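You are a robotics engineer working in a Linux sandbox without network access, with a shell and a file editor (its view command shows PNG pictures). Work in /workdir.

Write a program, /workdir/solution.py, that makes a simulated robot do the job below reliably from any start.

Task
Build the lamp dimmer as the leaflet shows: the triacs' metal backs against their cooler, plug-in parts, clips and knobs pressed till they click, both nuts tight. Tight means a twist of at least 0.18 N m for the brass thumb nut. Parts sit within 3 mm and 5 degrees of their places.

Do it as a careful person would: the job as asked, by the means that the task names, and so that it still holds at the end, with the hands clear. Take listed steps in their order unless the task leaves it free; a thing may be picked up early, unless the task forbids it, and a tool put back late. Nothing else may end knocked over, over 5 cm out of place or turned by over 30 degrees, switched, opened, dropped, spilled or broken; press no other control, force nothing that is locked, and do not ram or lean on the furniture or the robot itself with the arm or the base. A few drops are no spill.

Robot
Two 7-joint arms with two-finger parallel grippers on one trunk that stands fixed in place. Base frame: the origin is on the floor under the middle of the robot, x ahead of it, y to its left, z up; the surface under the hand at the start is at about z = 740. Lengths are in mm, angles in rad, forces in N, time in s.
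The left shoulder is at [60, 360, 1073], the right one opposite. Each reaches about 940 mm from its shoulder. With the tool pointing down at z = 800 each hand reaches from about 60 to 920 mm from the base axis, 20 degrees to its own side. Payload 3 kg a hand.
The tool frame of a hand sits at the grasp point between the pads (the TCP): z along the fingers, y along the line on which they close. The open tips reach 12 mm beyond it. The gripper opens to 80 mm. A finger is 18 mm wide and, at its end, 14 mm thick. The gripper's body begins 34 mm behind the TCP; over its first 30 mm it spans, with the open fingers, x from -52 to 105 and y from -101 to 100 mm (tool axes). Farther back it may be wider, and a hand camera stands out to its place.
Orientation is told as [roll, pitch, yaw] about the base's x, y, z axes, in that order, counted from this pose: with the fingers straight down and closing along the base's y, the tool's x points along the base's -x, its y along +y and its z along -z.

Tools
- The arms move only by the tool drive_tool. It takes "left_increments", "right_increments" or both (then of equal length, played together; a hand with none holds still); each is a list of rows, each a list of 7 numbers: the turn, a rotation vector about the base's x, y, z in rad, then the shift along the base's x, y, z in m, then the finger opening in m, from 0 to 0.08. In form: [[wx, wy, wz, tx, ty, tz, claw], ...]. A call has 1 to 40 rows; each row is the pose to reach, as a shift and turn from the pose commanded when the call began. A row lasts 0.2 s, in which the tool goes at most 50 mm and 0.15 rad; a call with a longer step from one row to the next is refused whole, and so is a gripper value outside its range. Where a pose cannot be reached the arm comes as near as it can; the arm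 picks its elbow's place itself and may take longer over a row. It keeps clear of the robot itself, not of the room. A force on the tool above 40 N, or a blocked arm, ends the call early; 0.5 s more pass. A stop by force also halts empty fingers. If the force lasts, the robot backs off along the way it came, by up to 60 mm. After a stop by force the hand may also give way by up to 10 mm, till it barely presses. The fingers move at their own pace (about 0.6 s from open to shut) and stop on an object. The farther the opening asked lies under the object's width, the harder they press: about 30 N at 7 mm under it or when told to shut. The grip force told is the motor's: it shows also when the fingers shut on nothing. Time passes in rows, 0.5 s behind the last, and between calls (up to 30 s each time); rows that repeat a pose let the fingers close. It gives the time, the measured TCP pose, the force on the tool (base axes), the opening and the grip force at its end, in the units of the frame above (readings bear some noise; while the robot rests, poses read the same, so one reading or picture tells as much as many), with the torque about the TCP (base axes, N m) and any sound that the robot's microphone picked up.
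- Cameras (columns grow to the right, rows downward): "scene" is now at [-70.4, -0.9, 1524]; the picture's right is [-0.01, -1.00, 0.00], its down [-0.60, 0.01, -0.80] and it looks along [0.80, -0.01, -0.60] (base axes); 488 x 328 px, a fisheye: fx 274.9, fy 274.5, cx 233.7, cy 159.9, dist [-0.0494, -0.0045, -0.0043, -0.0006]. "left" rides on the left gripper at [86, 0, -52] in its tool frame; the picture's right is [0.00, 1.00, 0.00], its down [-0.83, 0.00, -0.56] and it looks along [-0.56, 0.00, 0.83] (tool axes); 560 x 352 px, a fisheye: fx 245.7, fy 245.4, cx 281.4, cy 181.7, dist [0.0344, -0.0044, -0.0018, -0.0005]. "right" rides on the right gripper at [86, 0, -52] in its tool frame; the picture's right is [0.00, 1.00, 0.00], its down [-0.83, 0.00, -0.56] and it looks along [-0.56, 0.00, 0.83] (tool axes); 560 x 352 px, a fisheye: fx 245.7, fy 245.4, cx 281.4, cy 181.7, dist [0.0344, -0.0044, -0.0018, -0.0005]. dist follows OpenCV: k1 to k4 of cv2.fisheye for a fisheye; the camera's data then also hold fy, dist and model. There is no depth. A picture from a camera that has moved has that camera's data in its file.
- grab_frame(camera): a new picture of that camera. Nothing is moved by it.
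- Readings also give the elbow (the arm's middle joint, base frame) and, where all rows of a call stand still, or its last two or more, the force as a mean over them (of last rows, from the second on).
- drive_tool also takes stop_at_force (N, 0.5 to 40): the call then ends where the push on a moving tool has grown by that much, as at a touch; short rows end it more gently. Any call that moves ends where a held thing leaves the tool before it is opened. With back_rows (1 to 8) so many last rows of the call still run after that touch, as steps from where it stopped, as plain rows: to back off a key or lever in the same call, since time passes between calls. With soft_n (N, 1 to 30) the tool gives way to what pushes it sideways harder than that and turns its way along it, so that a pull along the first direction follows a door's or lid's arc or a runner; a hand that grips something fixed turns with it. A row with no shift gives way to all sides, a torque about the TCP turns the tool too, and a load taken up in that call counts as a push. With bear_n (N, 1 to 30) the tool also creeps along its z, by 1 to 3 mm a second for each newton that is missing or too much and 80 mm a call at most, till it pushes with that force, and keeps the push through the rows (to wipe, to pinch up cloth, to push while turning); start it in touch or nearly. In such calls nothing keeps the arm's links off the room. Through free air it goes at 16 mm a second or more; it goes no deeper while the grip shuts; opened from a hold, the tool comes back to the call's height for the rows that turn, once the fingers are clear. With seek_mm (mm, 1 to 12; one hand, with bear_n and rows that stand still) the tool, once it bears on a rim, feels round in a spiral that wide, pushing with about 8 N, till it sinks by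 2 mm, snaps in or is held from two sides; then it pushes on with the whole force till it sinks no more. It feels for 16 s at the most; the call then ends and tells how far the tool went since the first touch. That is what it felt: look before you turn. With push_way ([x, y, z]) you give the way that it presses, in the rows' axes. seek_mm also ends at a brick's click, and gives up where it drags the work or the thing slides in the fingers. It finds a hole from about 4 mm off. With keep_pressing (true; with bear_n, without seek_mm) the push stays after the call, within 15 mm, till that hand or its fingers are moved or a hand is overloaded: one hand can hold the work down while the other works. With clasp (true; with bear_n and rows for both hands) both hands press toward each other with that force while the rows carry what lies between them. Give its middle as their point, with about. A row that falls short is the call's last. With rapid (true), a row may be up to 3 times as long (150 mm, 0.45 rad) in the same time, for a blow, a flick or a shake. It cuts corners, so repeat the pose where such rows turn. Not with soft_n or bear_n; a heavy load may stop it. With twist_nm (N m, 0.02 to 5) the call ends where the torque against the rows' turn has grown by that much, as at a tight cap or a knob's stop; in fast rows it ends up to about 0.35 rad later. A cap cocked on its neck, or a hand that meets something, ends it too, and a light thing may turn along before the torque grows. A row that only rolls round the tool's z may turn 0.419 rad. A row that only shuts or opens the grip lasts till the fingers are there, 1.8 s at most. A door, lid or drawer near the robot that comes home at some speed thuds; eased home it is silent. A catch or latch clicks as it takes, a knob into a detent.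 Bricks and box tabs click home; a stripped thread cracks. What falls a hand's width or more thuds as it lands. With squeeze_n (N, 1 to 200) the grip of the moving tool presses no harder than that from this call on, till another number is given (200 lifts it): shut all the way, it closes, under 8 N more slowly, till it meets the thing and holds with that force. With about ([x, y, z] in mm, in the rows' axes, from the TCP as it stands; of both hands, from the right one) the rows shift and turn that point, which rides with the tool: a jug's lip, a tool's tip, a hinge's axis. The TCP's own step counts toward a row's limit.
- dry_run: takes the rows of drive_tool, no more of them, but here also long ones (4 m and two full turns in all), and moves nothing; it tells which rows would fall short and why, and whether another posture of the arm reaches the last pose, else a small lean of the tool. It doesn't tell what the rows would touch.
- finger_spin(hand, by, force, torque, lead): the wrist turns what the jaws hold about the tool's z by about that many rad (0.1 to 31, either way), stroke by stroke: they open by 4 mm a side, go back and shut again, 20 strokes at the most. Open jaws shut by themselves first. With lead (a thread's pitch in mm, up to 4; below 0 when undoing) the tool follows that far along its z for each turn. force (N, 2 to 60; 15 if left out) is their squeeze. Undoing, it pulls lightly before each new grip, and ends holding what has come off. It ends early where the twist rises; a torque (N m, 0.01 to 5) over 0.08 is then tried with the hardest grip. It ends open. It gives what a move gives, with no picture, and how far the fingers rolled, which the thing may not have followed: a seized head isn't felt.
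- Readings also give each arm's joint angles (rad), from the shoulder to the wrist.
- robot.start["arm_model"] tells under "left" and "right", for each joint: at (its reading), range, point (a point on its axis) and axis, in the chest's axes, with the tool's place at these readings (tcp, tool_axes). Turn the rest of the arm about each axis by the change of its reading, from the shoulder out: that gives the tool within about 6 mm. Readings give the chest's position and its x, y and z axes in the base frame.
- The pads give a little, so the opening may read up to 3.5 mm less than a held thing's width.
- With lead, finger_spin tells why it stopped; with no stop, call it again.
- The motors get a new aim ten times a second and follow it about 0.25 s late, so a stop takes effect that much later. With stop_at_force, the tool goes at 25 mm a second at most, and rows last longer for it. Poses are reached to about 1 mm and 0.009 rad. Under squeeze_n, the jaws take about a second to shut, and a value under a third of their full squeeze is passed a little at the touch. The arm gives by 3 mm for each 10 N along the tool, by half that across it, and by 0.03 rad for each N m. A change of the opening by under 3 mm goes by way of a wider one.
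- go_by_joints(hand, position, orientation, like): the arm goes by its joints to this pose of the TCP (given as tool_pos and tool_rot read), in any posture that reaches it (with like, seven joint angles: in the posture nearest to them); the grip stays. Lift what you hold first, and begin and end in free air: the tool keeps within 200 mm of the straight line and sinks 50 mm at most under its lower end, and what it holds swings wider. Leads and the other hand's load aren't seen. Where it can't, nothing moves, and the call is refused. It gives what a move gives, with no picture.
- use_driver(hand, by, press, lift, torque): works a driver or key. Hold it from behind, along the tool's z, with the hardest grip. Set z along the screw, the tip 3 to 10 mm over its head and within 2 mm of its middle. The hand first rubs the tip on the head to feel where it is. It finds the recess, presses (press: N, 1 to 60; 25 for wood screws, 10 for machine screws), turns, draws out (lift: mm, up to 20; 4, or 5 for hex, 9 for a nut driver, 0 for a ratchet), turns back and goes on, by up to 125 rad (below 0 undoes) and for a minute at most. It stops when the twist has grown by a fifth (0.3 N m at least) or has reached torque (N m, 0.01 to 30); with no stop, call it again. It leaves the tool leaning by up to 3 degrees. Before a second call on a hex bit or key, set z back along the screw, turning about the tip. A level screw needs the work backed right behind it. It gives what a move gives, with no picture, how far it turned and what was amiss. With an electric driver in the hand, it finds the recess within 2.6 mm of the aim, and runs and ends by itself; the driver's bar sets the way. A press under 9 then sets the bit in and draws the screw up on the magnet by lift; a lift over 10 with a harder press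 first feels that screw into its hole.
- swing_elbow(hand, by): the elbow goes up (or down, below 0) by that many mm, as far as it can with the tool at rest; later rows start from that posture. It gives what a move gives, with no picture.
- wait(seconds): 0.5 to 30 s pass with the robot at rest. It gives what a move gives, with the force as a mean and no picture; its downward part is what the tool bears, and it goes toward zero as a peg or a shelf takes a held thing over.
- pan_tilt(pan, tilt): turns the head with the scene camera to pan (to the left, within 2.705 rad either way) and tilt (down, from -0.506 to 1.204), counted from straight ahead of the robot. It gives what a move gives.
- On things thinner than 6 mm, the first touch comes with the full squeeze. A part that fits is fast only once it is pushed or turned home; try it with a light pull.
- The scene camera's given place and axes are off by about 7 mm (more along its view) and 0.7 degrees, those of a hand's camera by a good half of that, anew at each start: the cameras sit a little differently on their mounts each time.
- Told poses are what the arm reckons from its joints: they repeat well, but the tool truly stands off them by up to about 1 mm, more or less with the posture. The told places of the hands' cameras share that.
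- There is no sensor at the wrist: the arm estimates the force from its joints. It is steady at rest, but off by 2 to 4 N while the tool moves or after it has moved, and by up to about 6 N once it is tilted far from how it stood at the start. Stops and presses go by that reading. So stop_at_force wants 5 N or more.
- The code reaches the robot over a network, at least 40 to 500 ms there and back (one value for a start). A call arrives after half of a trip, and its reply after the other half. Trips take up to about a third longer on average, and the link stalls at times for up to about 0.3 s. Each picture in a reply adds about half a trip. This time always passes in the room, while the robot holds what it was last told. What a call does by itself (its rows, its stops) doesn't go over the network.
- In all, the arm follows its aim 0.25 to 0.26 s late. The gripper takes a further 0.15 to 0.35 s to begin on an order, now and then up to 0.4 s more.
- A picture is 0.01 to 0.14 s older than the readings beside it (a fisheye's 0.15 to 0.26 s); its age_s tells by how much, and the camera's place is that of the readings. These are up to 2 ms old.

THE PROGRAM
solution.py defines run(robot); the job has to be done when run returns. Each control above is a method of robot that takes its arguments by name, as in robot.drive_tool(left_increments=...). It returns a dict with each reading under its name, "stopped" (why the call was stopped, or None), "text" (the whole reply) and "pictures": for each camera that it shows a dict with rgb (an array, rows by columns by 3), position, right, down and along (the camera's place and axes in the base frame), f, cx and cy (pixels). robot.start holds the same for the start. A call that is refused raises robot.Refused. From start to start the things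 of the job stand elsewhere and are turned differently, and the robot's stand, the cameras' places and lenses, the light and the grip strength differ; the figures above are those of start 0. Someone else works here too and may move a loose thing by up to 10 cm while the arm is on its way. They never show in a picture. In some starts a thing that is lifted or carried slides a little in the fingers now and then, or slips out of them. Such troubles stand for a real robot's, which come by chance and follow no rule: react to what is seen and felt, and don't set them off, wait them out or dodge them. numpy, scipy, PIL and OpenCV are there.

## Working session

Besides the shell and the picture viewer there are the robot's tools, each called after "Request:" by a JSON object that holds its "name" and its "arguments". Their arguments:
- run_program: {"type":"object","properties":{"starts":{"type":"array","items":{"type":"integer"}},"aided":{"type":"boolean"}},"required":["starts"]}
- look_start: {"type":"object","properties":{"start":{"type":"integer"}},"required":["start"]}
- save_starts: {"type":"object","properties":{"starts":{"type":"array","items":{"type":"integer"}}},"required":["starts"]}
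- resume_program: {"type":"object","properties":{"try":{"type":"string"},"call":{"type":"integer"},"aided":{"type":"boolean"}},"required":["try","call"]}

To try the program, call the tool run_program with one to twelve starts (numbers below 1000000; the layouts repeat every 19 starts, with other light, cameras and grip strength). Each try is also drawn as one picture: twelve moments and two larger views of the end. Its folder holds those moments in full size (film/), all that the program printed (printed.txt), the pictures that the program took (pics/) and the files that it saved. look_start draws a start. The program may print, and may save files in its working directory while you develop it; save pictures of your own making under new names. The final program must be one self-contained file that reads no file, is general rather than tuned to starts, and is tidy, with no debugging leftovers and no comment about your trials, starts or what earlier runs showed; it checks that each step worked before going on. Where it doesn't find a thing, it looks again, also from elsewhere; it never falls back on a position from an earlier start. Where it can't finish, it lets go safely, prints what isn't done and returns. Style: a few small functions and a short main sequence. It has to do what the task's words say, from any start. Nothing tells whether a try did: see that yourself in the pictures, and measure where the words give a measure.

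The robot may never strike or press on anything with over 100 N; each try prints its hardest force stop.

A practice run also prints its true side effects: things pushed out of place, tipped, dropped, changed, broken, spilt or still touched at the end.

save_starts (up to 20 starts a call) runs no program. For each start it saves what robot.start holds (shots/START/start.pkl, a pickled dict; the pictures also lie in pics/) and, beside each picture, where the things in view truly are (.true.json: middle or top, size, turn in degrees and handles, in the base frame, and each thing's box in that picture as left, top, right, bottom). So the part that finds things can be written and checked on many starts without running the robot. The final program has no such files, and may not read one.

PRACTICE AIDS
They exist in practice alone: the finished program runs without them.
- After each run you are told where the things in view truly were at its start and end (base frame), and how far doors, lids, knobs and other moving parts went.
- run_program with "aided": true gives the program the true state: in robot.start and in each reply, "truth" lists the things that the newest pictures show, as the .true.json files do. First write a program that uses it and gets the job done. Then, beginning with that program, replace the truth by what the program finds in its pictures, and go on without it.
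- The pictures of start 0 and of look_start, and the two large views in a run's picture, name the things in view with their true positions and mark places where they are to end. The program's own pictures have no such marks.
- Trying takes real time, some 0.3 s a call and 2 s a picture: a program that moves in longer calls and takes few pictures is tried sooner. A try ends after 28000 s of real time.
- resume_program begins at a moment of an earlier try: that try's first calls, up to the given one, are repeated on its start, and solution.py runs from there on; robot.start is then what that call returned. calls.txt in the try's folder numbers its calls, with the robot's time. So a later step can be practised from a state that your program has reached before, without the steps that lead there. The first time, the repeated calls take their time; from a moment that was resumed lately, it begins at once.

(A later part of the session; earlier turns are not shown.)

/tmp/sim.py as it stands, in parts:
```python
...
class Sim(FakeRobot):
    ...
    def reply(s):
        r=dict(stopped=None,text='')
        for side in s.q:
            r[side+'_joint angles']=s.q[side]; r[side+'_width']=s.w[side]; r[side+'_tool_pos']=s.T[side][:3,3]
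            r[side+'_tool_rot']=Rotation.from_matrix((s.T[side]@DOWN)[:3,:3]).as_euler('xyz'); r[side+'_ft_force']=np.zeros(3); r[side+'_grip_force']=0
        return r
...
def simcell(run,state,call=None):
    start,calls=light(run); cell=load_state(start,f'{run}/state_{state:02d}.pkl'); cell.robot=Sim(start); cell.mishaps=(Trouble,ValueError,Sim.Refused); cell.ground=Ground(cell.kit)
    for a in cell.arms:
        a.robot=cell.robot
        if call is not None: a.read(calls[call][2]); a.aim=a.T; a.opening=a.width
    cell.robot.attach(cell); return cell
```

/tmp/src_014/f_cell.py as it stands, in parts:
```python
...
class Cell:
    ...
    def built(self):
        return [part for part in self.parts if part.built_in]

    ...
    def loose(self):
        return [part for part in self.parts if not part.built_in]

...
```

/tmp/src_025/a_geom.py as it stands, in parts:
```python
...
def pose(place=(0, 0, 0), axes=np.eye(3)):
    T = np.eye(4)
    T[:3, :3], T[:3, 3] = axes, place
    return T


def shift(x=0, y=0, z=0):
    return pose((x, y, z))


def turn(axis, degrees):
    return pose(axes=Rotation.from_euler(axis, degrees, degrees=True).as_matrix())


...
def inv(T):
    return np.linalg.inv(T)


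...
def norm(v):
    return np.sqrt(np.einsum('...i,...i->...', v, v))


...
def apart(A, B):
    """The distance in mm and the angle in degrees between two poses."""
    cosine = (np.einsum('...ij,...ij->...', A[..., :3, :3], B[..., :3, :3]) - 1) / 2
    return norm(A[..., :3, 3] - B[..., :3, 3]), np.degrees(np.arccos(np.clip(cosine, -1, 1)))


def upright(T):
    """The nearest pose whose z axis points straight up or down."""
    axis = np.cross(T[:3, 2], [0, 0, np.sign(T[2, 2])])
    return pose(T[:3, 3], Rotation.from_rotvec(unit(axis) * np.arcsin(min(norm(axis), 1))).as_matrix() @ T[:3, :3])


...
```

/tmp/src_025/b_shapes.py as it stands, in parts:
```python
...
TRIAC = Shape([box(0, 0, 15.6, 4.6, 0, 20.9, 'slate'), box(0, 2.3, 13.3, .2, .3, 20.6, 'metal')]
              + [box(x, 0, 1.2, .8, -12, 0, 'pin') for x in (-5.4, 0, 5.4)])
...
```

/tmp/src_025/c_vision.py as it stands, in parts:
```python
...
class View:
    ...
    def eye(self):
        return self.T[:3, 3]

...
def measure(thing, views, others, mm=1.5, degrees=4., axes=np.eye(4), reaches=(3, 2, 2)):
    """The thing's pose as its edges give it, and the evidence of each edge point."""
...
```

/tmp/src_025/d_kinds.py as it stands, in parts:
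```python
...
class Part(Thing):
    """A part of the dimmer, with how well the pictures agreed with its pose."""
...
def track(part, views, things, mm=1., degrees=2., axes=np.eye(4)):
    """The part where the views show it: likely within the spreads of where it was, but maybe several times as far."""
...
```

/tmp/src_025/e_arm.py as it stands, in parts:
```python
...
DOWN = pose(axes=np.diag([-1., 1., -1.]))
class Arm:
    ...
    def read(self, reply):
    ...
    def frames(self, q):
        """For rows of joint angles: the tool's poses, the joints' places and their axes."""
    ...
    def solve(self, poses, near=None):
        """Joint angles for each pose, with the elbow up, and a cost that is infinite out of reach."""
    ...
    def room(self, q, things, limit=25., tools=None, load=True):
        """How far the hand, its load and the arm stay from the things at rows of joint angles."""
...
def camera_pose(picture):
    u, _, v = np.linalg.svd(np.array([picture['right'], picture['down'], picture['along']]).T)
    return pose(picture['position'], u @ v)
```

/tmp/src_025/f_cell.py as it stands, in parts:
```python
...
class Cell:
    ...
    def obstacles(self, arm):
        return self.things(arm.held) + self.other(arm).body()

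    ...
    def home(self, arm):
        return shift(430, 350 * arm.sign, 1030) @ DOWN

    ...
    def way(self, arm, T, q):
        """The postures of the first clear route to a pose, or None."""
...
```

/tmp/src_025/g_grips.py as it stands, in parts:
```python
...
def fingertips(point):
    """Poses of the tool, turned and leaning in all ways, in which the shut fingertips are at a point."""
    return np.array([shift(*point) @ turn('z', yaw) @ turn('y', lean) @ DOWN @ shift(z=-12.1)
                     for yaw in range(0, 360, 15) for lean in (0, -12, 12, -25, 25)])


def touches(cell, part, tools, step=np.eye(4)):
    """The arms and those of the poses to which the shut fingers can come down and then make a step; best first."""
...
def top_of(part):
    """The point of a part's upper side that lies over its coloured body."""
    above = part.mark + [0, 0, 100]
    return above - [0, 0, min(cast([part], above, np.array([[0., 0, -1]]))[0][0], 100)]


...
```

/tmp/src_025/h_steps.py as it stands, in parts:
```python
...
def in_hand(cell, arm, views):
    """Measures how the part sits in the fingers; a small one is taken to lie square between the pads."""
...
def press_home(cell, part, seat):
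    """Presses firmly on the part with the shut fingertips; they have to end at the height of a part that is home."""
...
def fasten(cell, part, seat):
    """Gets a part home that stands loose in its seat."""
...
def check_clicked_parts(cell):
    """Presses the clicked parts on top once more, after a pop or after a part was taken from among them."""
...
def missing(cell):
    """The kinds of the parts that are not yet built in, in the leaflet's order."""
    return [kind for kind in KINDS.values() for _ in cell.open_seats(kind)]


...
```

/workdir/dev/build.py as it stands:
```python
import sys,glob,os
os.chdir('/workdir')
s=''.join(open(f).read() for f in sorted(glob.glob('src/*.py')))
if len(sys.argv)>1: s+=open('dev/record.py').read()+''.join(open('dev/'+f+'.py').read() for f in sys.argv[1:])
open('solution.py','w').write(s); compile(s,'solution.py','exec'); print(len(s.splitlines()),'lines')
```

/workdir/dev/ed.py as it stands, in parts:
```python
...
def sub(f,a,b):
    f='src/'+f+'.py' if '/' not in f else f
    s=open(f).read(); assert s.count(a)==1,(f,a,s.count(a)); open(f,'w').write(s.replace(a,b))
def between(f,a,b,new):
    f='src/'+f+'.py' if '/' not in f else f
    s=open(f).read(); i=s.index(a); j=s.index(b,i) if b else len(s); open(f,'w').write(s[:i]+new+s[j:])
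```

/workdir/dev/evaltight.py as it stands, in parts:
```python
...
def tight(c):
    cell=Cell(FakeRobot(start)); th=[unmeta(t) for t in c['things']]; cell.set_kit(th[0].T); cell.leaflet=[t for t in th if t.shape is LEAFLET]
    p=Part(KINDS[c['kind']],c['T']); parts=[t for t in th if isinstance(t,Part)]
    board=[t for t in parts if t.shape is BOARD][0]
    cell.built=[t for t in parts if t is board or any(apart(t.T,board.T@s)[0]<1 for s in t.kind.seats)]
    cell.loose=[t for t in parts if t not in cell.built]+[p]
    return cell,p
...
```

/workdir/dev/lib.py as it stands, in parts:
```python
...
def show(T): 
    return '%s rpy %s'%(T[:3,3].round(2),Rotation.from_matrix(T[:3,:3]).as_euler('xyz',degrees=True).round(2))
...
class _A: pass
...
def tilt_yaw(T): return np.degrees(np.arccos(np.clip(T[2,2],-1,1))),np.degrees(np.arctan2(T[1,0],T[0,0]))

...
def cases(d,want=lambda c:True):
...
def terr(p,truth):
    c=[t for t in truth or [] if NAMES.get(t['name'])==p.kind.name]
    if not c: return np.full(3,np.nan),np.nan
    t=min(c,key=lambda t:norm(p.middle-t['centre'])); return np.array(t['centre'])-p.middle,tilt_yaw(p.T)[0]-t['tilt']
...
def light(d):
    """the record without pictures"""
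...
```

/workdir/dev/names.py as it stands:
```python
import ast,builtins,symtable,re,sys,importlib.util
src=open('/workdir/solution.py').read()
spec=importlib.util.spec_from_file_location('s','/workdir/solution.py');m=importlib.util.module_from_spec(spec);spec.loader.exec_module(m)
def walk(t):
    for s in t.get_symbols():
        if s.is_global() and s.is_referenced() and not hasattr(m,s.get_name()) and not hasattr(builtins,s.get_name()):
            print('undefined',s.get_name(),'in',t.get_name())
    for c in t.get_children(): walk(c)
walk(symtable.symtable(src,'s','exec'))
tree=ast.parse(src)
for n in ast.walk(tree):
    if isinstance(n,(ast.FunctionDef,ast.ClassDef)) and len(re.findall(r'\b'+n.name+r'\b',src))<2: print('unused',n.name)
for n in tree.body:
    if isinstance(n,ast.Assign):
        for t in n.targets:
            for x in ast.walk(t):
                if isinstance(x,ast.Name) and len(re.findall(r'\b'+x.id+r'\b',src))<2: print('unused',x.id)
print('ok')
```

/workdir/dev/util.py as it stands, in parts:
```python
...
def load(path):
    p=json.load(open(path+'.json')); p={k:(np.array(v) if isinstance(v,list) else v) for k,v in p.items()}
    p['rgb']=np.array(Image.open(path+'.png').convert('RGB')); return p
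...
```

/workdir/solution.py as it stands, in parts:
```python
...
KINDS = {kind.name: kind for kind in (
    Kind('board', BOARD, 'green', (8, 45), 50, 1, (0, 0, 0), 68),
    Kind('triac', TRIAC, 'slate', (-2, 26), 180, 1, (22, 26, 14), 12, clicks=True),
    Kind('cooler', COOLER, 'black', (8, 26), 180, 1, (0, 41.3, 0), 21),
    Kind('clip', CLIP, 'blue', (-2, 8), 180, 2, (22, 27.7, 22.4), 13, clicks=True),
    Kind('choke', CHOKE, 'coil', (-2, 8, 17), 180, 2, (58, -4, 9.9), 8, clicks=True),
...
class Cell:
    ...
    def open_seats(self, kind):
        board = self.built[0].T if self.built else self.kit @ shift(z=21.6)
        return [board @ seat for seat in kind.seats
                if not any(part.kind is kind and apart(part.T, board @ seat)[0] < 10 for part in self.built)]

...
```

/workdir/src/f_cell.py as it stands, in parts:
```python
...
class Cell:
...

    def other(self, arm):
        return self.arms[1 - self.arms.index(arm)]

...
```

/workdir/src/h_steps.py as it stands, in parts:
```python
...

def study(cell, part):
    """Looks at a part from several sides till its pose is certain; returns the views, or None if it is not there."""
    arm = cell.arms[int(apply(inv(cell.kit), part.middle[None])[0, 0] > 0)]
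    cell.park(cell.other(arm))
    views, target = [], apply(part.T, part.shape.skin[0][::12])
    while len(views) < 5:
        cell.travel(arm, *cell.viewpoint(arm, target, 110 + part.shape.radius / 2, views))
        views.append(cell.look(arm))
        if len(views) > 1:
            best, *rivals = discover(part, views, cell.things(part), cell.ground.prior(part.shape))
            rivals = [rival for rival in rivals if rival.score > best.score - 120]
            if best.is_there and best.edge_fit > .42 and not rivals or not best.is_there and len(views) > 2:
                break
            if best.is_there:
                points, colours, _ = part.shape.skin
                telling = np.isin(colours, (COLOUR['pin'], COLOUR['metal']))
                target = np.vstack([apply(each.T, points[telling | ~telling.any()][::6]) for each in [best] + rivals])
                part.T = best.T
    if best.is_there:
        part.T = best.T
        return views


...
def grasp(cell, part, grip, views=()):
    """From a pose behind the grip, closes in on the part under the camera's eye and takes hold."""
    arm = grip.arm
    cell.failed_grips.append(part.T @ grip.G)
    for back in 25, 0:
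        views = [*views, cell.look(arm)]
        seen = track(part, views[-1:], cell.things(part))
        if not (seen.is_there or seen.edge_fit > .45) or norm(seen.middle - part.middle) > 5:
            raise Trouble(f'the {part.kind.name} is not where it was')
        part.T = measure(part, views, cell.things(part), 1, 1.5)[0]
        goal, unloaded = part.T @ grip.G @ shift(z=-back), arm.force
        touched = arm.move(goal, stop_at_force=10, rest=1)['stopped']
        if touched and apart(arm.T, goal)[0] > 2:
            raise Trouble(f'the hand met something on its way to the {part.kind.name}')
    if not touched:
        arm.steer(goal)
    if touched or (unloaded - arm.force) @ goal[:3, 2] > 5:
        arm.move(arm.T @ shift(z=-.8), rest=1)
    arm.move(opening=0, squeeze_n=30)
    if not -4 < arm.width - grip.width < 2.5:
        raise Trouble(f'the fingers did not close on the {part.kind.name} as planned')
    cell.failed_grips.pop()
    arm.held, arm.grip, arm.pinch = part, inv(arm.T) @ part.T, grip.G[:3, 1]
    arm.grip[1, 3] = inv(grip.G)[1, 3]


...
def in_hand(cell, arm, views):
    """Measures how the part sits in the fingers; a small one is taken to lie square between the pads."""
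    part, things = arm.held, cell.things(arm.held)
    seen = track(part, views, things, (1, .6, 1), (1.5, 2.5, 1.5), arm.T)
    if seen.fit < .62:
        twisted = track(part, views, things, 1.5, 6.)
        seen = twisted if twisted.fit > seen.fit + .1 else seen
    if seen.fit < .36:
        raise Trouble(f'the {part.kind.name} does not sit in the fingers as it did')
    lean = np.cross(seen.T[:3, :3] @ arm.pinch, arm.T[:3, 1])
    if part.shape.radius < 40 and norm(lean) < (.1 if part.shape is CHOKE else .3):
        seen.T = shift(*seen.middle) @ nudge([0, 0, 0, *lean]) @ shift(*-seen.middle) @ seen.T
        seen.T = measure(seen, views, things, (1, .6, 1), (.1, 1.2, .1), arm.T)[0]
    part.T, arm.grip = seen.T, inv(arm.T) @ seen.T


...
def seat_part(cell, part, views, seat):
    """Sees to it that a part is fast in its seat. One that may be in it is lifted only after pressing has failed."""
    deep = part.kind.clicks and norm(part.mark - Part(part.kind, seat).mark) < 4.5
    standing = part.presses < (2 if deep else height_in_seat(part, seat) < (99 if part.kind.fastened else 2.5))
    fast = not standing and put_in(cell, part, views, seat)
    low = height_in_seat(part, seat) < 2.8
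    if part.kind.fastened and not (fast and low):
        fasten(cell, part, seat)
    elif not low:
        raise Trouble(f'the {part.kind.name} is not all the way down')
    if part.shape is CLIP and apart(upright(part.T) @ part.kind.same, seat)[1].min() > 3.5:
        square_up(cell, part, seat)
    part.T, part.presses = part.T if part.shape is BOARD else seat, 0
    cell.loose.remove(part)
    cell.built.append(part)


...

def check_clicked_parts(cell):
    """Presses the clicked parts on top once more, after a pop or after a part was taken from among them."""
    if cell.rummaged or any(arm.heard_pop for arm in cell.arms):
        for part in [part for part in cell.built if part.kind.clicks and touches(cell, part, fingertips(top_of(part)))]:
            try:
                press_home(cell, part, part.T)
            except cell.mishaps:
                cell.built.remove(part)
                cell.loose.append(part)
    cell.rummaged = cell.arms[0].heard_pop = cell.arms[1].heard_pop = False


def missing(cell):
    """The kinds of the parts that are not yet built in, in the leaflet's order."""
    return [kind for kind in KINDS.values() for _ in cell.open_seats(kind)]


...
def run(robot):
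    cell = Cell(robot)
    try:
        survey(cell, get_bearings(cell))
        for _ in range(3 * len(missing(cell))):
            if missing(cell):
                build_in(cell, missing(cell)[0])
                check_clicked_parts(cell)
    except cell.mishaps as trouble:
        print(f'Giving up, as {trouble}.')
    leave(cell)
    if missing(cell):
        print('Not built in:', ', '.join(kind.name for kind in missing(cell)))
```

```bash
cd /workdir && export OMP_NUM_THREADS=1 OPENBLAS_NUM_THREADS=1 && python3 - <<'E'
import re,glob
for d in sorted(glob.glob('runs/02[3-8]_start*/log.txt')):
    L=open(d).read()
    for b in re.split(r'\] (?=[A-Z]+ \[ t=)',L):
        if b.startswith('TRIAC'):
            s=[]
            for l in b.splitlines():
                m=re.search(r'(grasp|in_hand|put_in) triac (\S+) moved (\S+) mm (\S+) deg.*tilt (\d+)/(\d+)',l)
                if m: s.append('%s%s/%s'%(m[1][0],m[5],m[6])+('(%.0f)'%float(m[4]) if m[1]=='in_hand' and float(m[4])>2.5 else ''))
                elif ' plan ' in l: s.append(re.search(r'w\d+',l)[0]+' t'+l.split('place tilt ')[1].split()[0]+' z'+l.split()[-1])
                elif 'bear' in l: s.append('SEEK')
                elif 'hand_over' in l: s.append('HO')
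                elif 'TROUBLE' in l: s.append('TR')
            print(d[5:-8],' '.join(s))
E
```

```text
023_start41 w5 t10 z18.] g0/1 g0/1 i0/1 i1/1 i0/0 i1/0 p1/1
023_start41 w5 t10 z18.] g0/2 g0/0 i0/1 i0/0 i0/1 p0/2
023_start42 w5 t10 z18.] g0/1 g0/1 i0/2(3) i2/1 i2/1 p0/1
023_start42 w5 t10 z18.] g0/1 g0/2 i1/1 i0/1 i1/0 p0/1
023_start43 w5 t10 z18.] g0/1 g0/1 i1/4(4) i4/0 i4/1 i4/2 i6/1 p5/1
023_start43 w5 t10 z18.] g0/7 g0/1 i1/0 i0/0 i1/1 p0/2
023_start47 w5 t10 z18.] g0/4 g0/3 i1/1 i1/1 i1/1 i0/0 p0/1
023_start47 w5 t10 z18.] g0/1 g0/1 TR w5 t20 z25.] g180/179 g180/179 HO i78/78 g78/79 g78/79 i0/1 i1/1 i1/0 p0/1
023_start49 w5 t10 z18.] g0/2 g0/0 i0/2(3) i2/1 i3/1 p2/1
023_start49 w5 t10 z18.] g0/1 g0/1 i1/0 i1/1 i2/3(3) i4/0 p3/3
023_start50 w5 t10 z18.] g0/1 g0/3 i0/0 i1/1 i0/2 i2/0 p1/1
023_start50 w5 t10 z18.] g0/1 g0/1 i1/1 i0/1 i1/1 p1/1
023_start52 w5 t10 z18.] g0/1 g0/0 i0/0 i0/0 i0/6(7) i7/1 p5/2
023_start52 w5 t10 z18.] g0/2 g0/1 i1/1 i1/3(3) i2/4(4) i6/1 p4/0
023_start56 TR TR TR TR TR TR TR TR TR TR TR TR TR TR TR TR TR TR TR TR TR TR
024_start60 w5 t10 z18.] g0/1 g0/0 i1/3(3) i1/0 i1/1 i1/2 p2/3
024_start60 w5 t10 z18.] g0/1 g0/0 i0/0 i1/2 i0/4(4) p0/1
024_start61 w5 t10 z18.] g0/2 g0/2 i1/4(4) i5/1 i4/1 p3/0
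024_start61 w5 t10 z18.] g0/1 g0/1 i1/0 i0/2 i1/0 p1/0
024_start62 w5 t10 z18.] g0/1 g0/1 i0/7(7) i6/2 i8/1 p7/0
024_start62 w5 t10 z18.] g0/1 g0/2 i0/1 i0/0 i1/0 p0/1
024_start65 w5 t10 z18.] g0/0 g0/1 i1/4(4) i3/1 i2/1 p1/0
024_start65 w5 t10 z18.] g0/1 g0/3 i1/2(3) i1/5(5) i6/2 i7/1 p6/4
024_start67 w5 t10 z18.] g0/1 g0/2 i0/1 i0/2 i2/1 p3/1
024_start67 w5 t10 z18.] g0/1 g0/1 i0/0 i0/0 i0/1 p1/1
024_start68 w5 t10 z18.] g0/1 g0/2 i2/2 i3/1 i2/1 i2/1 p2/1
024_start68 w5 t10 z18.] g0/1 g0/2 i1/0 i1/1 i1/0 p1/1
024_start74 w5 t10 z18.] g0/1 g0/1 i1/1 i1/2 i2/1 p2/0
024_start74 w5 t10 z18.] g0/1 g0/2 i0/1 i0/2 i2/0 i3/0 p2/0
024_start75 w5 t10 z18.] g0/11 g0/10 i11/6(6) i17/6(6) i22/1 i22/1(3) i23/2(4) i23/10(10) p180/2 TR w5 t10 z18.] g0/2 g0/3 i2/1 i2/3(4) i2/8(9) i4/1 i4/3(3) p1/0
024_start75 w5 t10 z25.] g180/13 g180/14 i175/3(4) i178/0 i178/3(3) i178/2 i178/1 p180/0 TR TR w5 t0 z29.] g170/170 g170/171 HO i86/86 g86/86 g86/86 i1/1 i1/2 i1/2 i1/1 p0/1
025_start57 w5 t10 z18.] g0/1 g0/1 i1/2 i1/0 i0/1 p0/1
025_start57 w5 t10 z18.] g0/1 g0/1 i1/1 i0/1 i1/1 i0/2 p1/0
025_start59 w5 t10 z18.] g0/15 g0/14 i14/2 i16/1 i16/1 i16/2 SEEK i16/2 i15/6(5) i6/1 i6/5(5) i4/1 p1/1
025_start59 w5 t10 z18.] g0/1 g0/4 i1/3(3) i1/1 i1/12(12) i13/0 SEEK p8/1
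025_start63 w5 t10 z18.] g0/0 g0/1 i1/0 i1/7(7) i6/2 i8/0 SEEK p6/2
025_start63 w5 t10 z18.] g0/1 g0/1 i1/1 i0/1 i0/1 p0/1
025_start64 w5 t10 z22.] g0/7 g0/6 i7/1 i7/2 i6/2 p3/1
025_start64 w5 t10 z18.] g0/2 g0/2 i2/2 i0/1 i1/1 p1/2
025_start72 w5 t10 z18.] g0/2 g0/1 i1/0 i1/6(6) i7/1 SEEK p6/0
025_start72 w5 t20 z19.] g0/1 g0/1 i0/0 i0/1 i2/1 p1/0
025_start73 w5 t10 z18.] g0/1 g0/2 i0/5(5) i5/1 i3/1 p3/0
025_start73 w5 t10 z18.] g0/1 g0/1 i1/1 i1/1 i1/8(8) i9/1 SEEK p6/2
025_start77 w5 t10 z18.] g0/1 g0/2 i0/2 i2/1 i1/2 p2/2
025_start77 w5 t10 z18.] g0/1 g0/1 i0/2 i0/1 i1/2 i1/1 p1/1
025_start89 w5 t10 z18.] g0/4 g0/2 i4/0 i4/2 i2/0 p2/1
025_start89 w5 t10 z18.] g0/1 g0/1 i1/2 i1/1 i0/1 p0/1
028_start106 w5 t10 z18.] g0/1 g0/1 i1/7(6) i8/1 i8/2 i10/0 SEEK p8/1
028_start106 w5 t10 z18.] g0/1 g0/0 i0/1 i0/1 i1/2 p0/1
```

```bash
cd /workdir && python3 - <<'E'
import glob,cv2,numpy as np
F=[f for n in (11,12,13,14,15) for f in glob.glob('runs/028_start106/ov/%03d_*'%n)]+[f for n in (20,21,22) for f in glob.glob('runs/028_start106/ov/%03d_*'%n)]
ims=[cv2.imread(f) for f in F]; ims=[np.pad(i,((0,0),(0,480-i.shape[1]),(0,0))) if i.shape[1]<480 else i[:,:480] for i in ims]
im=np.vstack([np.hstack(ims[k:k+2]) for k in range(0,8,2)]); cv2.imwrite('/tmp/a.png',cv2.resize(im,None,fx=1.4,fy=1.4))
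E
```

```text
(no output)
```

View /tmp/a.png

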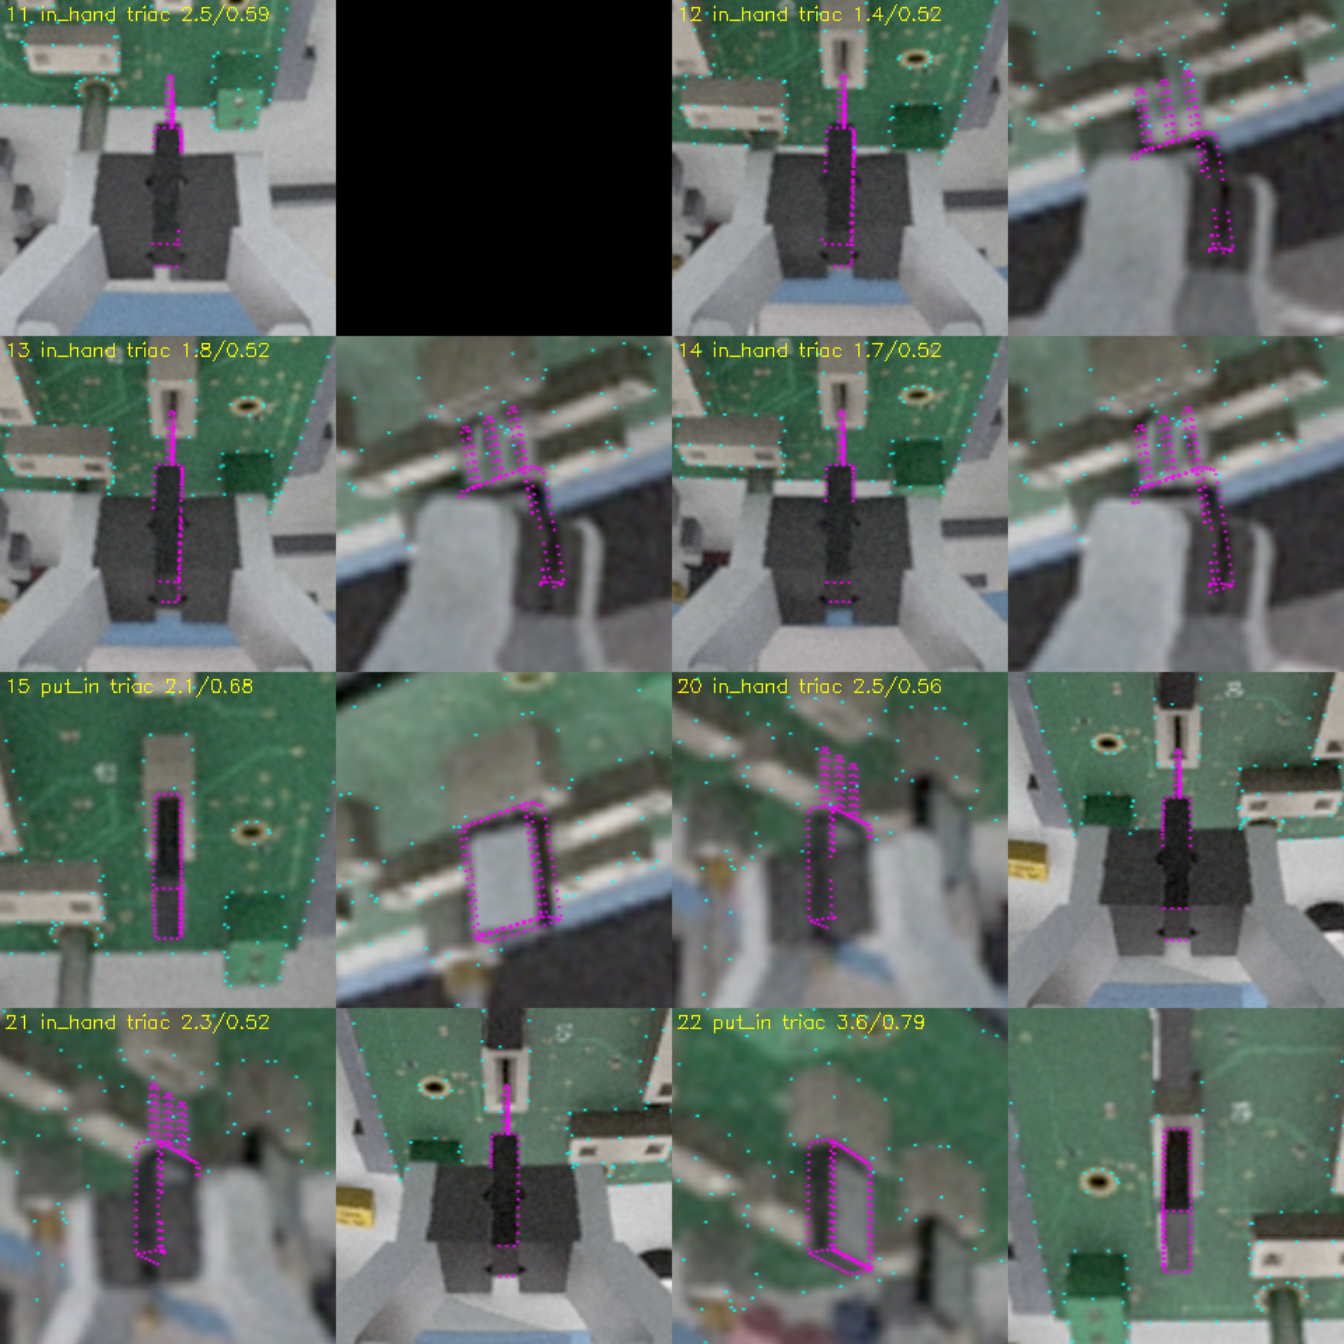

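```bash
cd /workdir && export OMP_NUM_THREADS=1 OPENBLAS_NUM_THREADS=1 && cat > /tmp/r106.py <<'E'
exec(open('/workdir/dev/sim.py').read())
run='runs/028_start106'
cell=simcell(run,8); L,R=cell.arms
c=json.load(open('runs/026_start106/pics/521_right.json')); T=camera_pose(c)@inv(R.told_mount)@shift(z=25)
q0=R.solve(T[None])[0][0]; R.q,R.T,R.aim,R.width=q0,T,T,23.
L.T=cell.home(L); L.q=L.solve(L.T[None])[0][0]
for yaw in 0,180:
  for lean in (0,10,-10,20,-20):
    G=shift(512,15,918)@turn('z',yaw)@turn('y',lean)@DOWN
    q,cost=(a[0] for a in R.solve(G[None]))
    w=cell.way(R,G,q)
    path=np.linspace(q0,q,30); tools=R.frames(path)[0]
    print(yaw,lean,q,cost.round(2),w and len(w),'room',R.room(path,cell.obstacles(R),80).min().round(),'zmin',tools[:,2,3].min().round())
    J=[]
    for qq in path:
        tool,piv,ax=R.frames(qq[None]); J.append(np.linalg.svd(np.c_[np.cross(ax[0],tool[0,:3,3]-piv[0])/1000,ax[0]])[1][-1])
    print('   min sv',min(J).round(3))
E
python3 /tmp/r106.py; grep -n -B2 -A14 "^def measure\|^def upright\|^def spreads" src/*.py | cut -d- -f3- | head -80
```

```text
0 0 [ 0.67  0.31  0.03  2.07 -0.01  0.76  0.7 ] 0.39 1 room 18.0 zmin 858.0
   min sv 0.199
0 10 [0.64 0.37 0.03 1.95 0.12 0.96 0.59] 0.37 1 room 21.0 zmin 871.0
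   min sv 0.187
0 -10 [ 0.68  0.27  0.02  2.17 -0.22  0.57  0.88] 0.4 1 room 19.0 zmin 844.0
   min sv 0.208
0 20 [0.61 0.45 0.03 1.82 0.21 1.17 0.53] 0.36 1 room 26.0 zmin 883.0
   min sv 0.174
0 -20 [ 0.68  0.26  0.02  2.24 -0.56  0.44  1.18] 0.44 2 room 16.0 zmin 831.0
   min sv 0.187
180 0 [ 0.66  0.31  0.04  2.07 -0.02  0.76 -2.44] 0.71 1 room 21.0 zmin 858.0
   min sv 0.199
180 10 [ 0.67  0.27  0.03  2.17 -0.23  0.57 -2.25] 0.73 1 room 22.0 zmin 844.0
   min sv 0.209
180 -10 [ 0.63  0.37  0.04  1.95  0.11  0.96 -2.55] 0.7 1 room 20.0 zmin 871.0
   min sv 0.187
180 20 [ 0.67  0.26  0.03  2.24 -0.56  0.44 -1.95] 0.73 1 room 20.0 zmin 831.0
   min sv 0.187
180 -20 [ 0.6   0.45  0.04  1.82  0.2   1.17 -2.61] 0.68 1 room 21.0 zmin 883.0
   min sv 0.174


src/a_geom.py:72:def upright(T):
    """The nearest pose whose z axis points straight up or down."""
    axis = np.cross(T[:3, 2], [0, 0, np.sign(T[2, 2])])
    return pose(T[:3, 3], Rotation.from_rotvec(unit(axis) * np.arcsin(min(norm(axis), 1))).as_matrix() @ T[:3, :3])


def lattice(xs, ys, z=0.):
    """A table of points at one height."""
    return np.stack([*np.meshgrid(xs, ys, indexing='ij'), np.full((len(xs), len(ys)), z)], -1)


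def directions(count):
    """Unit vectors spread evenly over the sphere."""
    z, around = 1 - (2 * np.arange(count) + 1) / count, np.arange(count) * 2.39996
    return np.c_[np.sqrt(1 - z * z) * np.cos(around), np.sqrt(1 - z * z) * np.sin(around), z]



src/c_vision.py:118:def measure(thing, views, others, mm=1.5, degrees=4., axes=np.eye(4), reaches=(3, 2, 2)):
    """The thing's pose as its edges give it, and the evidence of each edge point."""
    centre = pose(thing.middle, axes[:3, :3])

    def moved(step):
        return centre @ nudge(step) @ inv(centre) @ thing.T

    def sights(step):
        trial = Thing(thing.shape, moved(step))
        return [(view, view.T, trial, others + view.hands) for view in views]

    step, evidence = adjust(sights, spreads(mm, degrees), reaches)
    return moved(step), evidence


src/c_vision.py:133:def spreads(mm, degrees):
    return np.r_[np.ones(3) * mm, np.ones(3) * np.radians(degrees)]
```

```bash
cd /workdir && export OMP_NUM_THREADS=1 OPENBLAS_NUM_THREADS=1 && cat > /tmp/pt.py <<'E'
exec(open('/workdir/dev/lib.py').read())
half=int(sys.argv[1])
R=[d for d in sorted(glob.glob('runs/02[3-8]_start*')) if os.path.exists(d+'/cases.bin') and os.path.exists(d+'/record.bin')]
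for d in R[half::2]:
    for c in cases(d,lambda c:c['kind']=='triac' and c['caller']=='put_in'):
        p=c['part']; out=[]
        for deg in 2.,5.:
            s=track(p,c['views'],c['things'],1.,deg)
            s.T=measure(s,c['views'],c['things'],1.,4.)[0]
            out.append('%.1f(%.2f)'%(tilt_yaw(s.T)[0],s.fit))
        e,dt=terr(s,c['truth']); print(d[5:],len(c['views']),'true %.0f'%(tilt_yaw(s.T)[0]-dt),*out,flush=True)
E
(python3 /tmp/pt.py 0 > /tmp/pt0.txt & python3 /tmp/pt.py 1 > /tmp/pt1.txt; wait); cat /tmp/pt0.txt /tmp/pt1.txt | sort -k4,4n
cat > /tmp/pr.py <<'E'
exec(open('/workdir/dev/lib.py').read())
for d in sorted(glob.glob('runs/0[12]*_start*')):
    if not os.path.exists(d+'/light.pkl'): continue
    start,calls=light(d)
    for k,(n,kw,r) in enumerate(calls):
        if n=='drive_tool' and not isinstance(r,str) and kw.get('stop_at_force')==15:
            s='left' if 'left_increments' in kw else 'right'
            if r[s+'_width']>1: continue
            P=np.array(r[s+'_tool_pos'])
            def tl(j):
                rr=calls[j][2]
                if isinstance(rr,str): return None
                c=[t for t in rr.get('truth') or [] if t['name']=='power triac' and norm((np.array(t['centre'])-P)[:2])<8]
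                return (c[0]['tilt'],rr.get('heard','')) if c else None
            if tl(k) and P[2]<822: print(d[5:],k,P,[tl(j) for j in range(k-1,k+4)])
E
python3 /tmp/pr.py
```

```text
023_start41 2 true 0 0.5(1.11) 0.5(1.10)
023_start42 2 true 0 1.2(1.21) 1.2(1.22)
023_start42 2 true 0 1.9(1.15) 2.0(1.18)
023_start43 2 true 0 0.9(1.08) 0.9(1.09)
023_start47 2 true 0 0.7(1.06) 0.3(1.00)
023_start47 2 true 0 2.9(0.76) 1.7(0.78)
024_start60 2 true 0 0.7(1.12) 0.6(1.11)
024_start62 2 true 0 1.6(1.02) 1.8(1.04)
024_start75 2 true 0 2.0(1.09) 2.1(1.08)
025_start57 2 true 0 0.2(0.92) 0.6(0.91)
025_start63 2 true 0 1.2(1.10) 1.4(1.06)
025_start89 2 true 0 1.2(1.05) 1.4(1.07)
028_start106 2 true 0 0.3(1.24) 0.4(1.23)
023_start41 2 true 1 1.0(1.08) 1.2(1.08)
023_start50 2 true 1 0.8(1.00) 1.3(1.01)
023_start50 2 true 1 1.2(1.02) 3.0(1.00)
024_start61 2 true 1 1.0(1.11) 1.1(1.11)
024_start65 2 true 1 2.9(1.24) 3.2(1.27)
024_start67 2 true 1 1.1(1.09) 1.1(1.10)
024_start68 2 true 1 1.1(1.09) 1.1(1.09)
024_start75 2 true 1 1.6(1.23) 2.1(1.22)
025_start57 2 true 1 1.5(1.07) 1.7(1.08)
025_start59 2 true 1 2.0(1.17) 2.2(1.19)
025_start64 2 true 1 1.1(1.02) 1.0(1.01)
025_start72 2 true 1 1.8(1.03) 2.1(1.02)
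025_start77 2 true 1 0.7(1.05) 0.9(1.06)
023_start49 2 true 2 1.1(1.10) 1.2(1.10)
024_start60 2 true 2 2.5(1.20) 3.1(1.25)
024_start68 2 true 2 3.9(1.02) 4.3(1.05)
024_start74 2 true 2 0.4(1.09) 2.1(1.14)
024_start74 2 true 2 2.5(1.07) 2.5(1.08)
025_start77 2 true 2 4.8(0.98) 3.6(0.98)
025_start89 2 true 2 1.5(1.05) 2.3(1.06)
023_start49 2 true 3 4.6(1.03) 5.1(1.07)
024_start61 2 true 3 1.9(1.01) 2.4(1.04)
024_start67 2 true 3 2.5(0.87) 2.4(0.89)
025_start64 2 true 3 4.6(1.02) 4.4(1.02)
025_start73 2 true 3 3.4(1.09) 3.7(1.10)
023_start52 2 true 4 1.2(1.06) 1.4(1.06)
023_start43 2 true 5 5.2(1.03) 5.7(1.05)
023_start52 2 true 5 5.0(1.04) 4.2(1.00)
024_start65 2 true 6 5.6(1.12) 6.8(1.14)
025_start63 2 true 6 2.9(1.07) 2.5(1.03)
025_start72 2 true 6 3.9(1.00) 3.9(0.96)
025_start73 2 true 6 2.5(1.08) 4.0(1.06)
024_start62 2 true 7 5.3(0.95) 6.3(0.99)
025_start59 2 true 8 3.4(1.00) 10.4(1.11)
028_start106 2 true 8 6.4(0.94) 7.2(1.02)
024_start75 2 true 180 1.5(0.99) 1.7(0.97)
024_start75 2 true 180 2.4(-0.04) 3.0(-0.03)
013_start16 206 [632.2 -56.4 817.7] [(1, ''), (2, ''), (6, ''), (1, ''), (1, '')]
018_start24 196 [633.5  42.4 818.1] [(9, ''), (8, ''), (8, ''), (0, ''), (0, '')]
024_start62 284 [627.7  41.6 817.2] [(6, ''), (4, ''), (4, ''), (0, ''), (0, '')]
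024_start62 290 [627.1  87.5 816.7] [(0, ''), (2, ''), (3, ''), (1, ''), (1, '')]
024_start65 206 [631.5  84.5 817. ] [(6, ''), (2, 'snap'), (0, ''), (0, ''), (0, '')]
024_start75 396 [581.5  43.1 817.2] [(1, ''), (1, ''), (6, ''), (0, ''), (0, '')]
024_start75 402 [581.2  87.3 817.3] [(0, ''), (2, ''), (7, ''), (1, ''), (1, '')]
```

```bash
cd /workdir && export OMP_NUM_THREADS=1 OPENBLAS_NUM_THREADS=1 && cat > /tmp/h.py <<'E'
exec(open('/workdir/dev/lib.py').read())
import collections
C=collections.Counter()
for d in sorted(glob.glob('runs/0[12]*_start*')):
    if not os.path.exists(d+'/light.pkl'): continue
    start,calls=light(d); net=0
    for n,kw,r in calls:
        if not isinstance(r,str) and r.get('heard'): C[n,r['heard']]+=1; net+=r['heard'].count('snap')-r['heard'].count('pop')
    if d[5:8]>='023': print(d[5:],net,end='; ')
print(); print(C)
print([ (k) for k in next(r for n,kw,r in calls if n=='grab_frame')])
E
python3 /tmp/h.py; cat dev/ed.py; grep -n "heard_pop\|rummaged" src/*.py dev/hooks.py | cut -c1-150
```

```text
023_start41 7; 023_start42 4; 023_start43 5; 023_start47 11; 023_start49 4; 023_start50 11; 023_start52 11; 023_start56 0; 024_start60 11; 024_start61 11; 024_start62 11; 024_start65 11; 024_start67 11; 024_start68 11; 024_start74 11; 024_start75 11; 025_start57 11; 025_start59 11; 025_start63 11; 025_start64 11; 025_start72 11; 025_start73 11; 025_start77 11; 025_start89 11; 028_start106 10; 
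Counter({('drive_tool', 'snap'): 687, ('go_by_joints', 'thud'): 11, ('drive_tool', 'pop'): 4, ('drive_tool', 'snap, pop'): 2, ('go_by_joints', 'pop'): 1})
['stopped', 'text', 'taken', 'truth']
import os; os.chdir('/workdir')
def sub(f,a,b):
    f='src/'+f+'.py' if '/' not in f else f
    s=open(f).read(); assert s.count(a)==1,(f,a,s.count(a)); open(f,'w').write(s.replace(a,b))
def between(f,a,b,new):
    f='src/'+f+'.py' if '/' not in f else f
    s=open(f).read(); i=s.index(a); j=s.index(b,i) if b else len(s); open(f,'w').write(s[:i]+new+s[j:])
src/e_arm.py:19:        self.held, self.grip, self.pinch, self.heard_pop = None, np.eye(4), np.zeros(3), False
src/e_arm.py:31:        self.heard_pop |= 'pop' in reply.get('heard', '')
src/f_cell.py:12:        self.failed_grips, self.blocked_pushes, self.moved_kinds, self.rummaged = [], [], [], False
src/h_steps.py:342:    cell.rummaged |= gaps(part.shape, part.T[None], cell.built)[0] < 3
src/h_steps.py:445:    if cell.rummaged or any(arm.heard_pop for arm in cell.arms):
src/h_steps.py:452:    cell.rummaged = cell.arms[0].heard_pop = cell.arms[1].heard_pop = False
```

```bash
cd /workdir && export OMP_NUM_THREADS=1 OPENBLAS_NUM_THREADS=1 && cat > /tmp/e1.py <<'E'
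exec(open('/workdir/dev/ed.py').read())
sub('e_arm',"self.held, self.grip, self.pinch, self.heard_pop = None, np.eye(4), np.zeros(3), False","self.held, self.grip, self.pinch, self.clicks = None, np.eye(4), np.zeros(3), 0")
sub('e_arm',"        self.heard_pop |= 'pop' in reply.get('heard', '')\n","        self.clicks += reply.get('heard', '').count('snap') - reply.get('heard', '').count('pop')\n")
sub('f_cell',"""        self.failed_grips, self.blocked_pushes, self.moved_kinds, self.rummaged = [], [], [], False
""","""        self.failed_grips, self.blocked_pushes, self.moved_kinds = [], [], []
        self.rummaged, self.unheard = False, 0
""")
sub('f_cell',"""    def other(self, arm):""","""    def clicks_owed(self):
        \"\"\"How many of the built-in parts have not been heard to click, or have popped out of their catch since.\"\"\"
        return max(sum(part.kind.clicks for part in self.built) - sum(arm.clicks for arm in self.arms), 0)

    def other(self, arm):""")
between('h_steps','def check_clicked_parts(cell):','def missing(cell):','''def check_clicked_parts(cell):
    """Presses the clicked parts again: all of them after a part was taken from among them, and while a click is owed."""
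    parts = [part for part in cell.built if part.kind.clicks]
    for number, part in enumerate(3 * parts):
        doubtful = cell.rummaged and number < len(parts) or cell.clicks_owed() > cell.unheard
        if doubtful and part in cell.built and touches(cell, part, fingertips(top_of(part))):
            print(f'Pressing a {part.kind.name} again.')
            try:
                press_home(cell, part, part.T)
            except cell.mishaps:
                cell.built.remove(part)
                cell.loose.append(part)
    cell.rummaged, cell.unheard = False, cell.clicks_owed()


''')
sub('h_steps','''    """Presses the clicked parts again: all of them after a part was taken from among them, and while a click is owed."""''','''    """Presses the clicked parts again while a click is owed, and all after a part was taken from among them."""''')
sub('h_steps',"""        print('Not built in:', ', '.join(kind.name for kind in missing(cell)))""","""        print('Not built in:', ', '.join(kind.name for kind in missing(cell)))
    elif cell.clicks_owed():
        print(f'All parts are in, but {cell.clicks_owed()} of them may not be fast: their click is missing.')
    else:
        print('The dimmer is built: all clicks were heard and both nuts are tight.')""")
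sub('h_steps',"""def study(cell, part):""",'''def stand_straight(part):
    """A triac stands on its pins only in a slot, so it is upright then."""
    if part.shape is TRIAC and part.T[2, 2] > .94:
        part.T = pose(part.mark, upright(part.T)[:3, :3]) @ shift(*-part.kind.mark)


def study(cell, part):''')
sub('h_steps',"""        part.T = best.T
        return views""","""        part.T = best.T
        stand_straight(part)
        return views""")
sub('h_steps',"""        part.T = measure(part, views, cell.things(part), 1, 1.5)[0]
""","""        part.T = measure(part, views, cell.things(part), 1, 1.5)[0]
        if not cell.other(arm).held:
            stand_straight(part)
""")
sub('h_steps','''    """Measures how the part sits in the fingers; a small one is taken to lie square between the pads."""
    part, things = arm.held, cell.things(arm.held)
''','''    """Measures how the part sits in the fingers; a small one is taken to lie square between the pads.

    Too little of a triac shows to tell a slight turn from a slide, so that is taken for a slide."""
    part, things, swivel = arm.held, cell.things(arm.held), 1.2
''')
sub('h_steps',"""    lean = np.cross(seen.T[:3, :3] @ arm.pinch, arm.T[:3, 1])
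""","""    if part.shape is TRIAC and apart(seen.T, part.T)[1] < 15:
        seen.T, swivel = shift(*(seen.middle - part.middle)) @ part.T, .1
    lean = np.cross(seen.T[:3, :3] @ arm.pinch, arm.T[:3, 1])
""")
sub('h_steps',"(.1, 1.2, .1), arm.T)[0]","(.1, swivel, .1), arm.T)[0]")
sub('h_steps',"""    if part.kind.fastened and not (fast and low):
        fasten(cell, part, seat)""","""    if part.kind.fastened and not (fast and low) or part.shape is TRIAC:  # a triac can click in while it leans
        fasten(cell, part, seat)""")
E
python3 /tmp/e1.py && diff -r src /tmp/src_025 | head -5; cat > /tmp/ih.py <<'E'
exec(open('/workdir/dev/lib.py').read())
half=int(sys.argv[1])
R=[d for d in sorted(glob.glob('runs/02[4-8]_start*')) if os.path.exists(d+'/cases.bin') and os.path.exists(d+'/record.bin')]
class C:
    def things(s,*a): return s.t
for d in R[half::2]:
    for c in cases(d,lambda c:c['kind']=='triac' and c['caller']=='in_hand' and len(c['args'])==3):
        p=c['part']; e0,dt0=terr(p,c['truth'])
        if abs(dt0)>2.5 or p.T[2,2]<.9: continue
        arm=_A(); arm.T=c['args'][2]; arm.held=p; arm.pinch=np.array([0,1.,0])*np.sign(p.T[:3,1]@arm.T[:3,1]); cell=C(); cell.t=c['things']
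        old=Part(p.kind,c['result']); eo,dto=terr(old,c['truth'])
        try: in_hand(cell,arm,c['views'])
        except Trouble as t: print(d,t); continue
        e,dt=terr(p,c['truth']); print(d[5:],len(c['views']),*eo.round(1),round(dto,1),*e.round(1),round(dt,1),flush=True)
E
(python3 /tmp/ih.py 0 > /tmp/pt0.txt & python3 /tmp/ih.py 1 > /tmp/pt1.txt; wait); python3 - <<'E'
import numpy as np
L=[l.split() for f in '01' for l in open('/tmp/pt%s.txt'%f)]
print([l for l in L if len(l)!=10])
A=np.array([l[1:] for l in L if len(l)==10],float); np.set_printoptions(precision=2,suppress=True)
for n in 1,2:
    B=A[A[:,0]==n,1:]; print(n,len(B),'rms old/new',np.sqrt((B**2).mean(0)),'max',abs(B).max(0))
E
```

```text
diff -r src/e_arm.py /tmp/src_025/e_arm.py
19c19
<         self.held, self.grip, self.pinch, self.clicks = None, np.eye(4), np.zeros(3), 0
---
>         self.held, self.grip, self.pinch, self.heard_pop = None, np.eye(4), np.zeros(3), False
[]
1 31 rms old/new [0.54 1.   0.76 2.19 0.51 0.98 0.7  0.78] max [1.5 2.3 1.8 6.8 1.3 2.3 1.7 1.9]
2 53 rms old/new [0.87 0.81 0.83 1.9  0.85 0.79 0.62 0.96] max [2.3 1.8 3.7 7.3 2.2 1.8 1.4 1.9]
```

```bash
cd /workdir && export OMP_NUM_THREADS=1 OPENBLAS_NUM_THREADS=1 && cat > /tmp/sm.py <<'E'
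exec(open('/workdir/dev/sim.py').read())
cell=simcell('runs/028_start106',6); print([p.kind.name for p in cell.built])
calls=[]
def fake(script):
    def press_home(cell,part,seat):
        calls.append((part.kind.name,round(part.T[1,3]))); cell.arms[1].clicks+=script.pop(0) if script else 0
    return press_home
real=press_home
for name,clicks,rum,script in [('fine',4,0,[]),('pop',3,0,[1]),('second',3,0,[0,1]),('never',3,0,[]),('later',3,0,[]),('rummaged',4,1,[0,-1,1])]:
    calls.clear(); cell.arms[1].clicks=clicks; cell.rummaged=bool(rum); press_home=fake(script); check_clicked_parts(cell); print(name,calls,cell.unheard)
    if name!='never': cell.unheard=0
press_home=real
cell=simcell('runs/028_start106',1)
for seat in cell.open_seats(KINDS['triac']):
    p=Part(KINDS['triac'],seat@turn('y',9)); m=p.mark; stand_straight(p); print(tilt_yaw(p.T),norm(p.mark-m)); p.T=seat; cell.loose.append(p)
    t=touches(cell,p,fingertips(top_of(p))); print(len(t),t[0][0].side,show(t[0][1]))
    try: fasten(cell,p,seat)
    except Trouble as e: print('expected without contact:',e)
    cell.loose.remove(p); cell.built.append(p)
E
python3 /tmp/sm.py && python3 dev/build.py && python3 dev/names.py | grep -v "in top" ; awk 'length>120' solution.py; cp solution.py /tmp/final_029.py; rm -rf /tmp/src_029; cp -r src /tmp/src_029; python3 dev/build.py hooks; df -h /workdir | tail -1
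```

```text
['board', 'triac', 'triac', 'cooler', 'clip', 'clip']
fine [] 0
Pressing a clip again.
pop [('clip', -7)] 0
Pressing a clip again.
Pressing a clip again.
second [('clip', -7), ('clip', 37)] 0
Pressing a clip again.
Pressing a clip again.
Pressing a clip again.
Pressing a clip again.
Pressing a clip again.
Pressing a clip again.
never [('clip', -7), ('clip', 37), ('clip', -7), ('clip', 37), ('clip', -7), ('clip', 37)] 1
later [] 1
Pressing a clip again.
Pressing a clip again.
Pressing a clip again.
rummaged [('clip', -7), ('clip', 37), ('clip', -7)] 0
(np.float64(1.2074182697257333e-06), np.float64(-90.12779458481255)) 0.0
216 right [581.38  36.58 816.5 ] rpy [ 180.    0. -105.]
expected without contact: the triac cannot be pressed home
(np.float64(1.2074182697257333e-06), np.float64(-90.12779458481255)) 0.0
216 right [581.28  -7.42 816.47] rpy [ 180.    0. -105.]
expected without contact: the triac cannot be pressed home
2057 lines
ok
2217 lines
/dev/vda        252G   21G   61G  26% /
```

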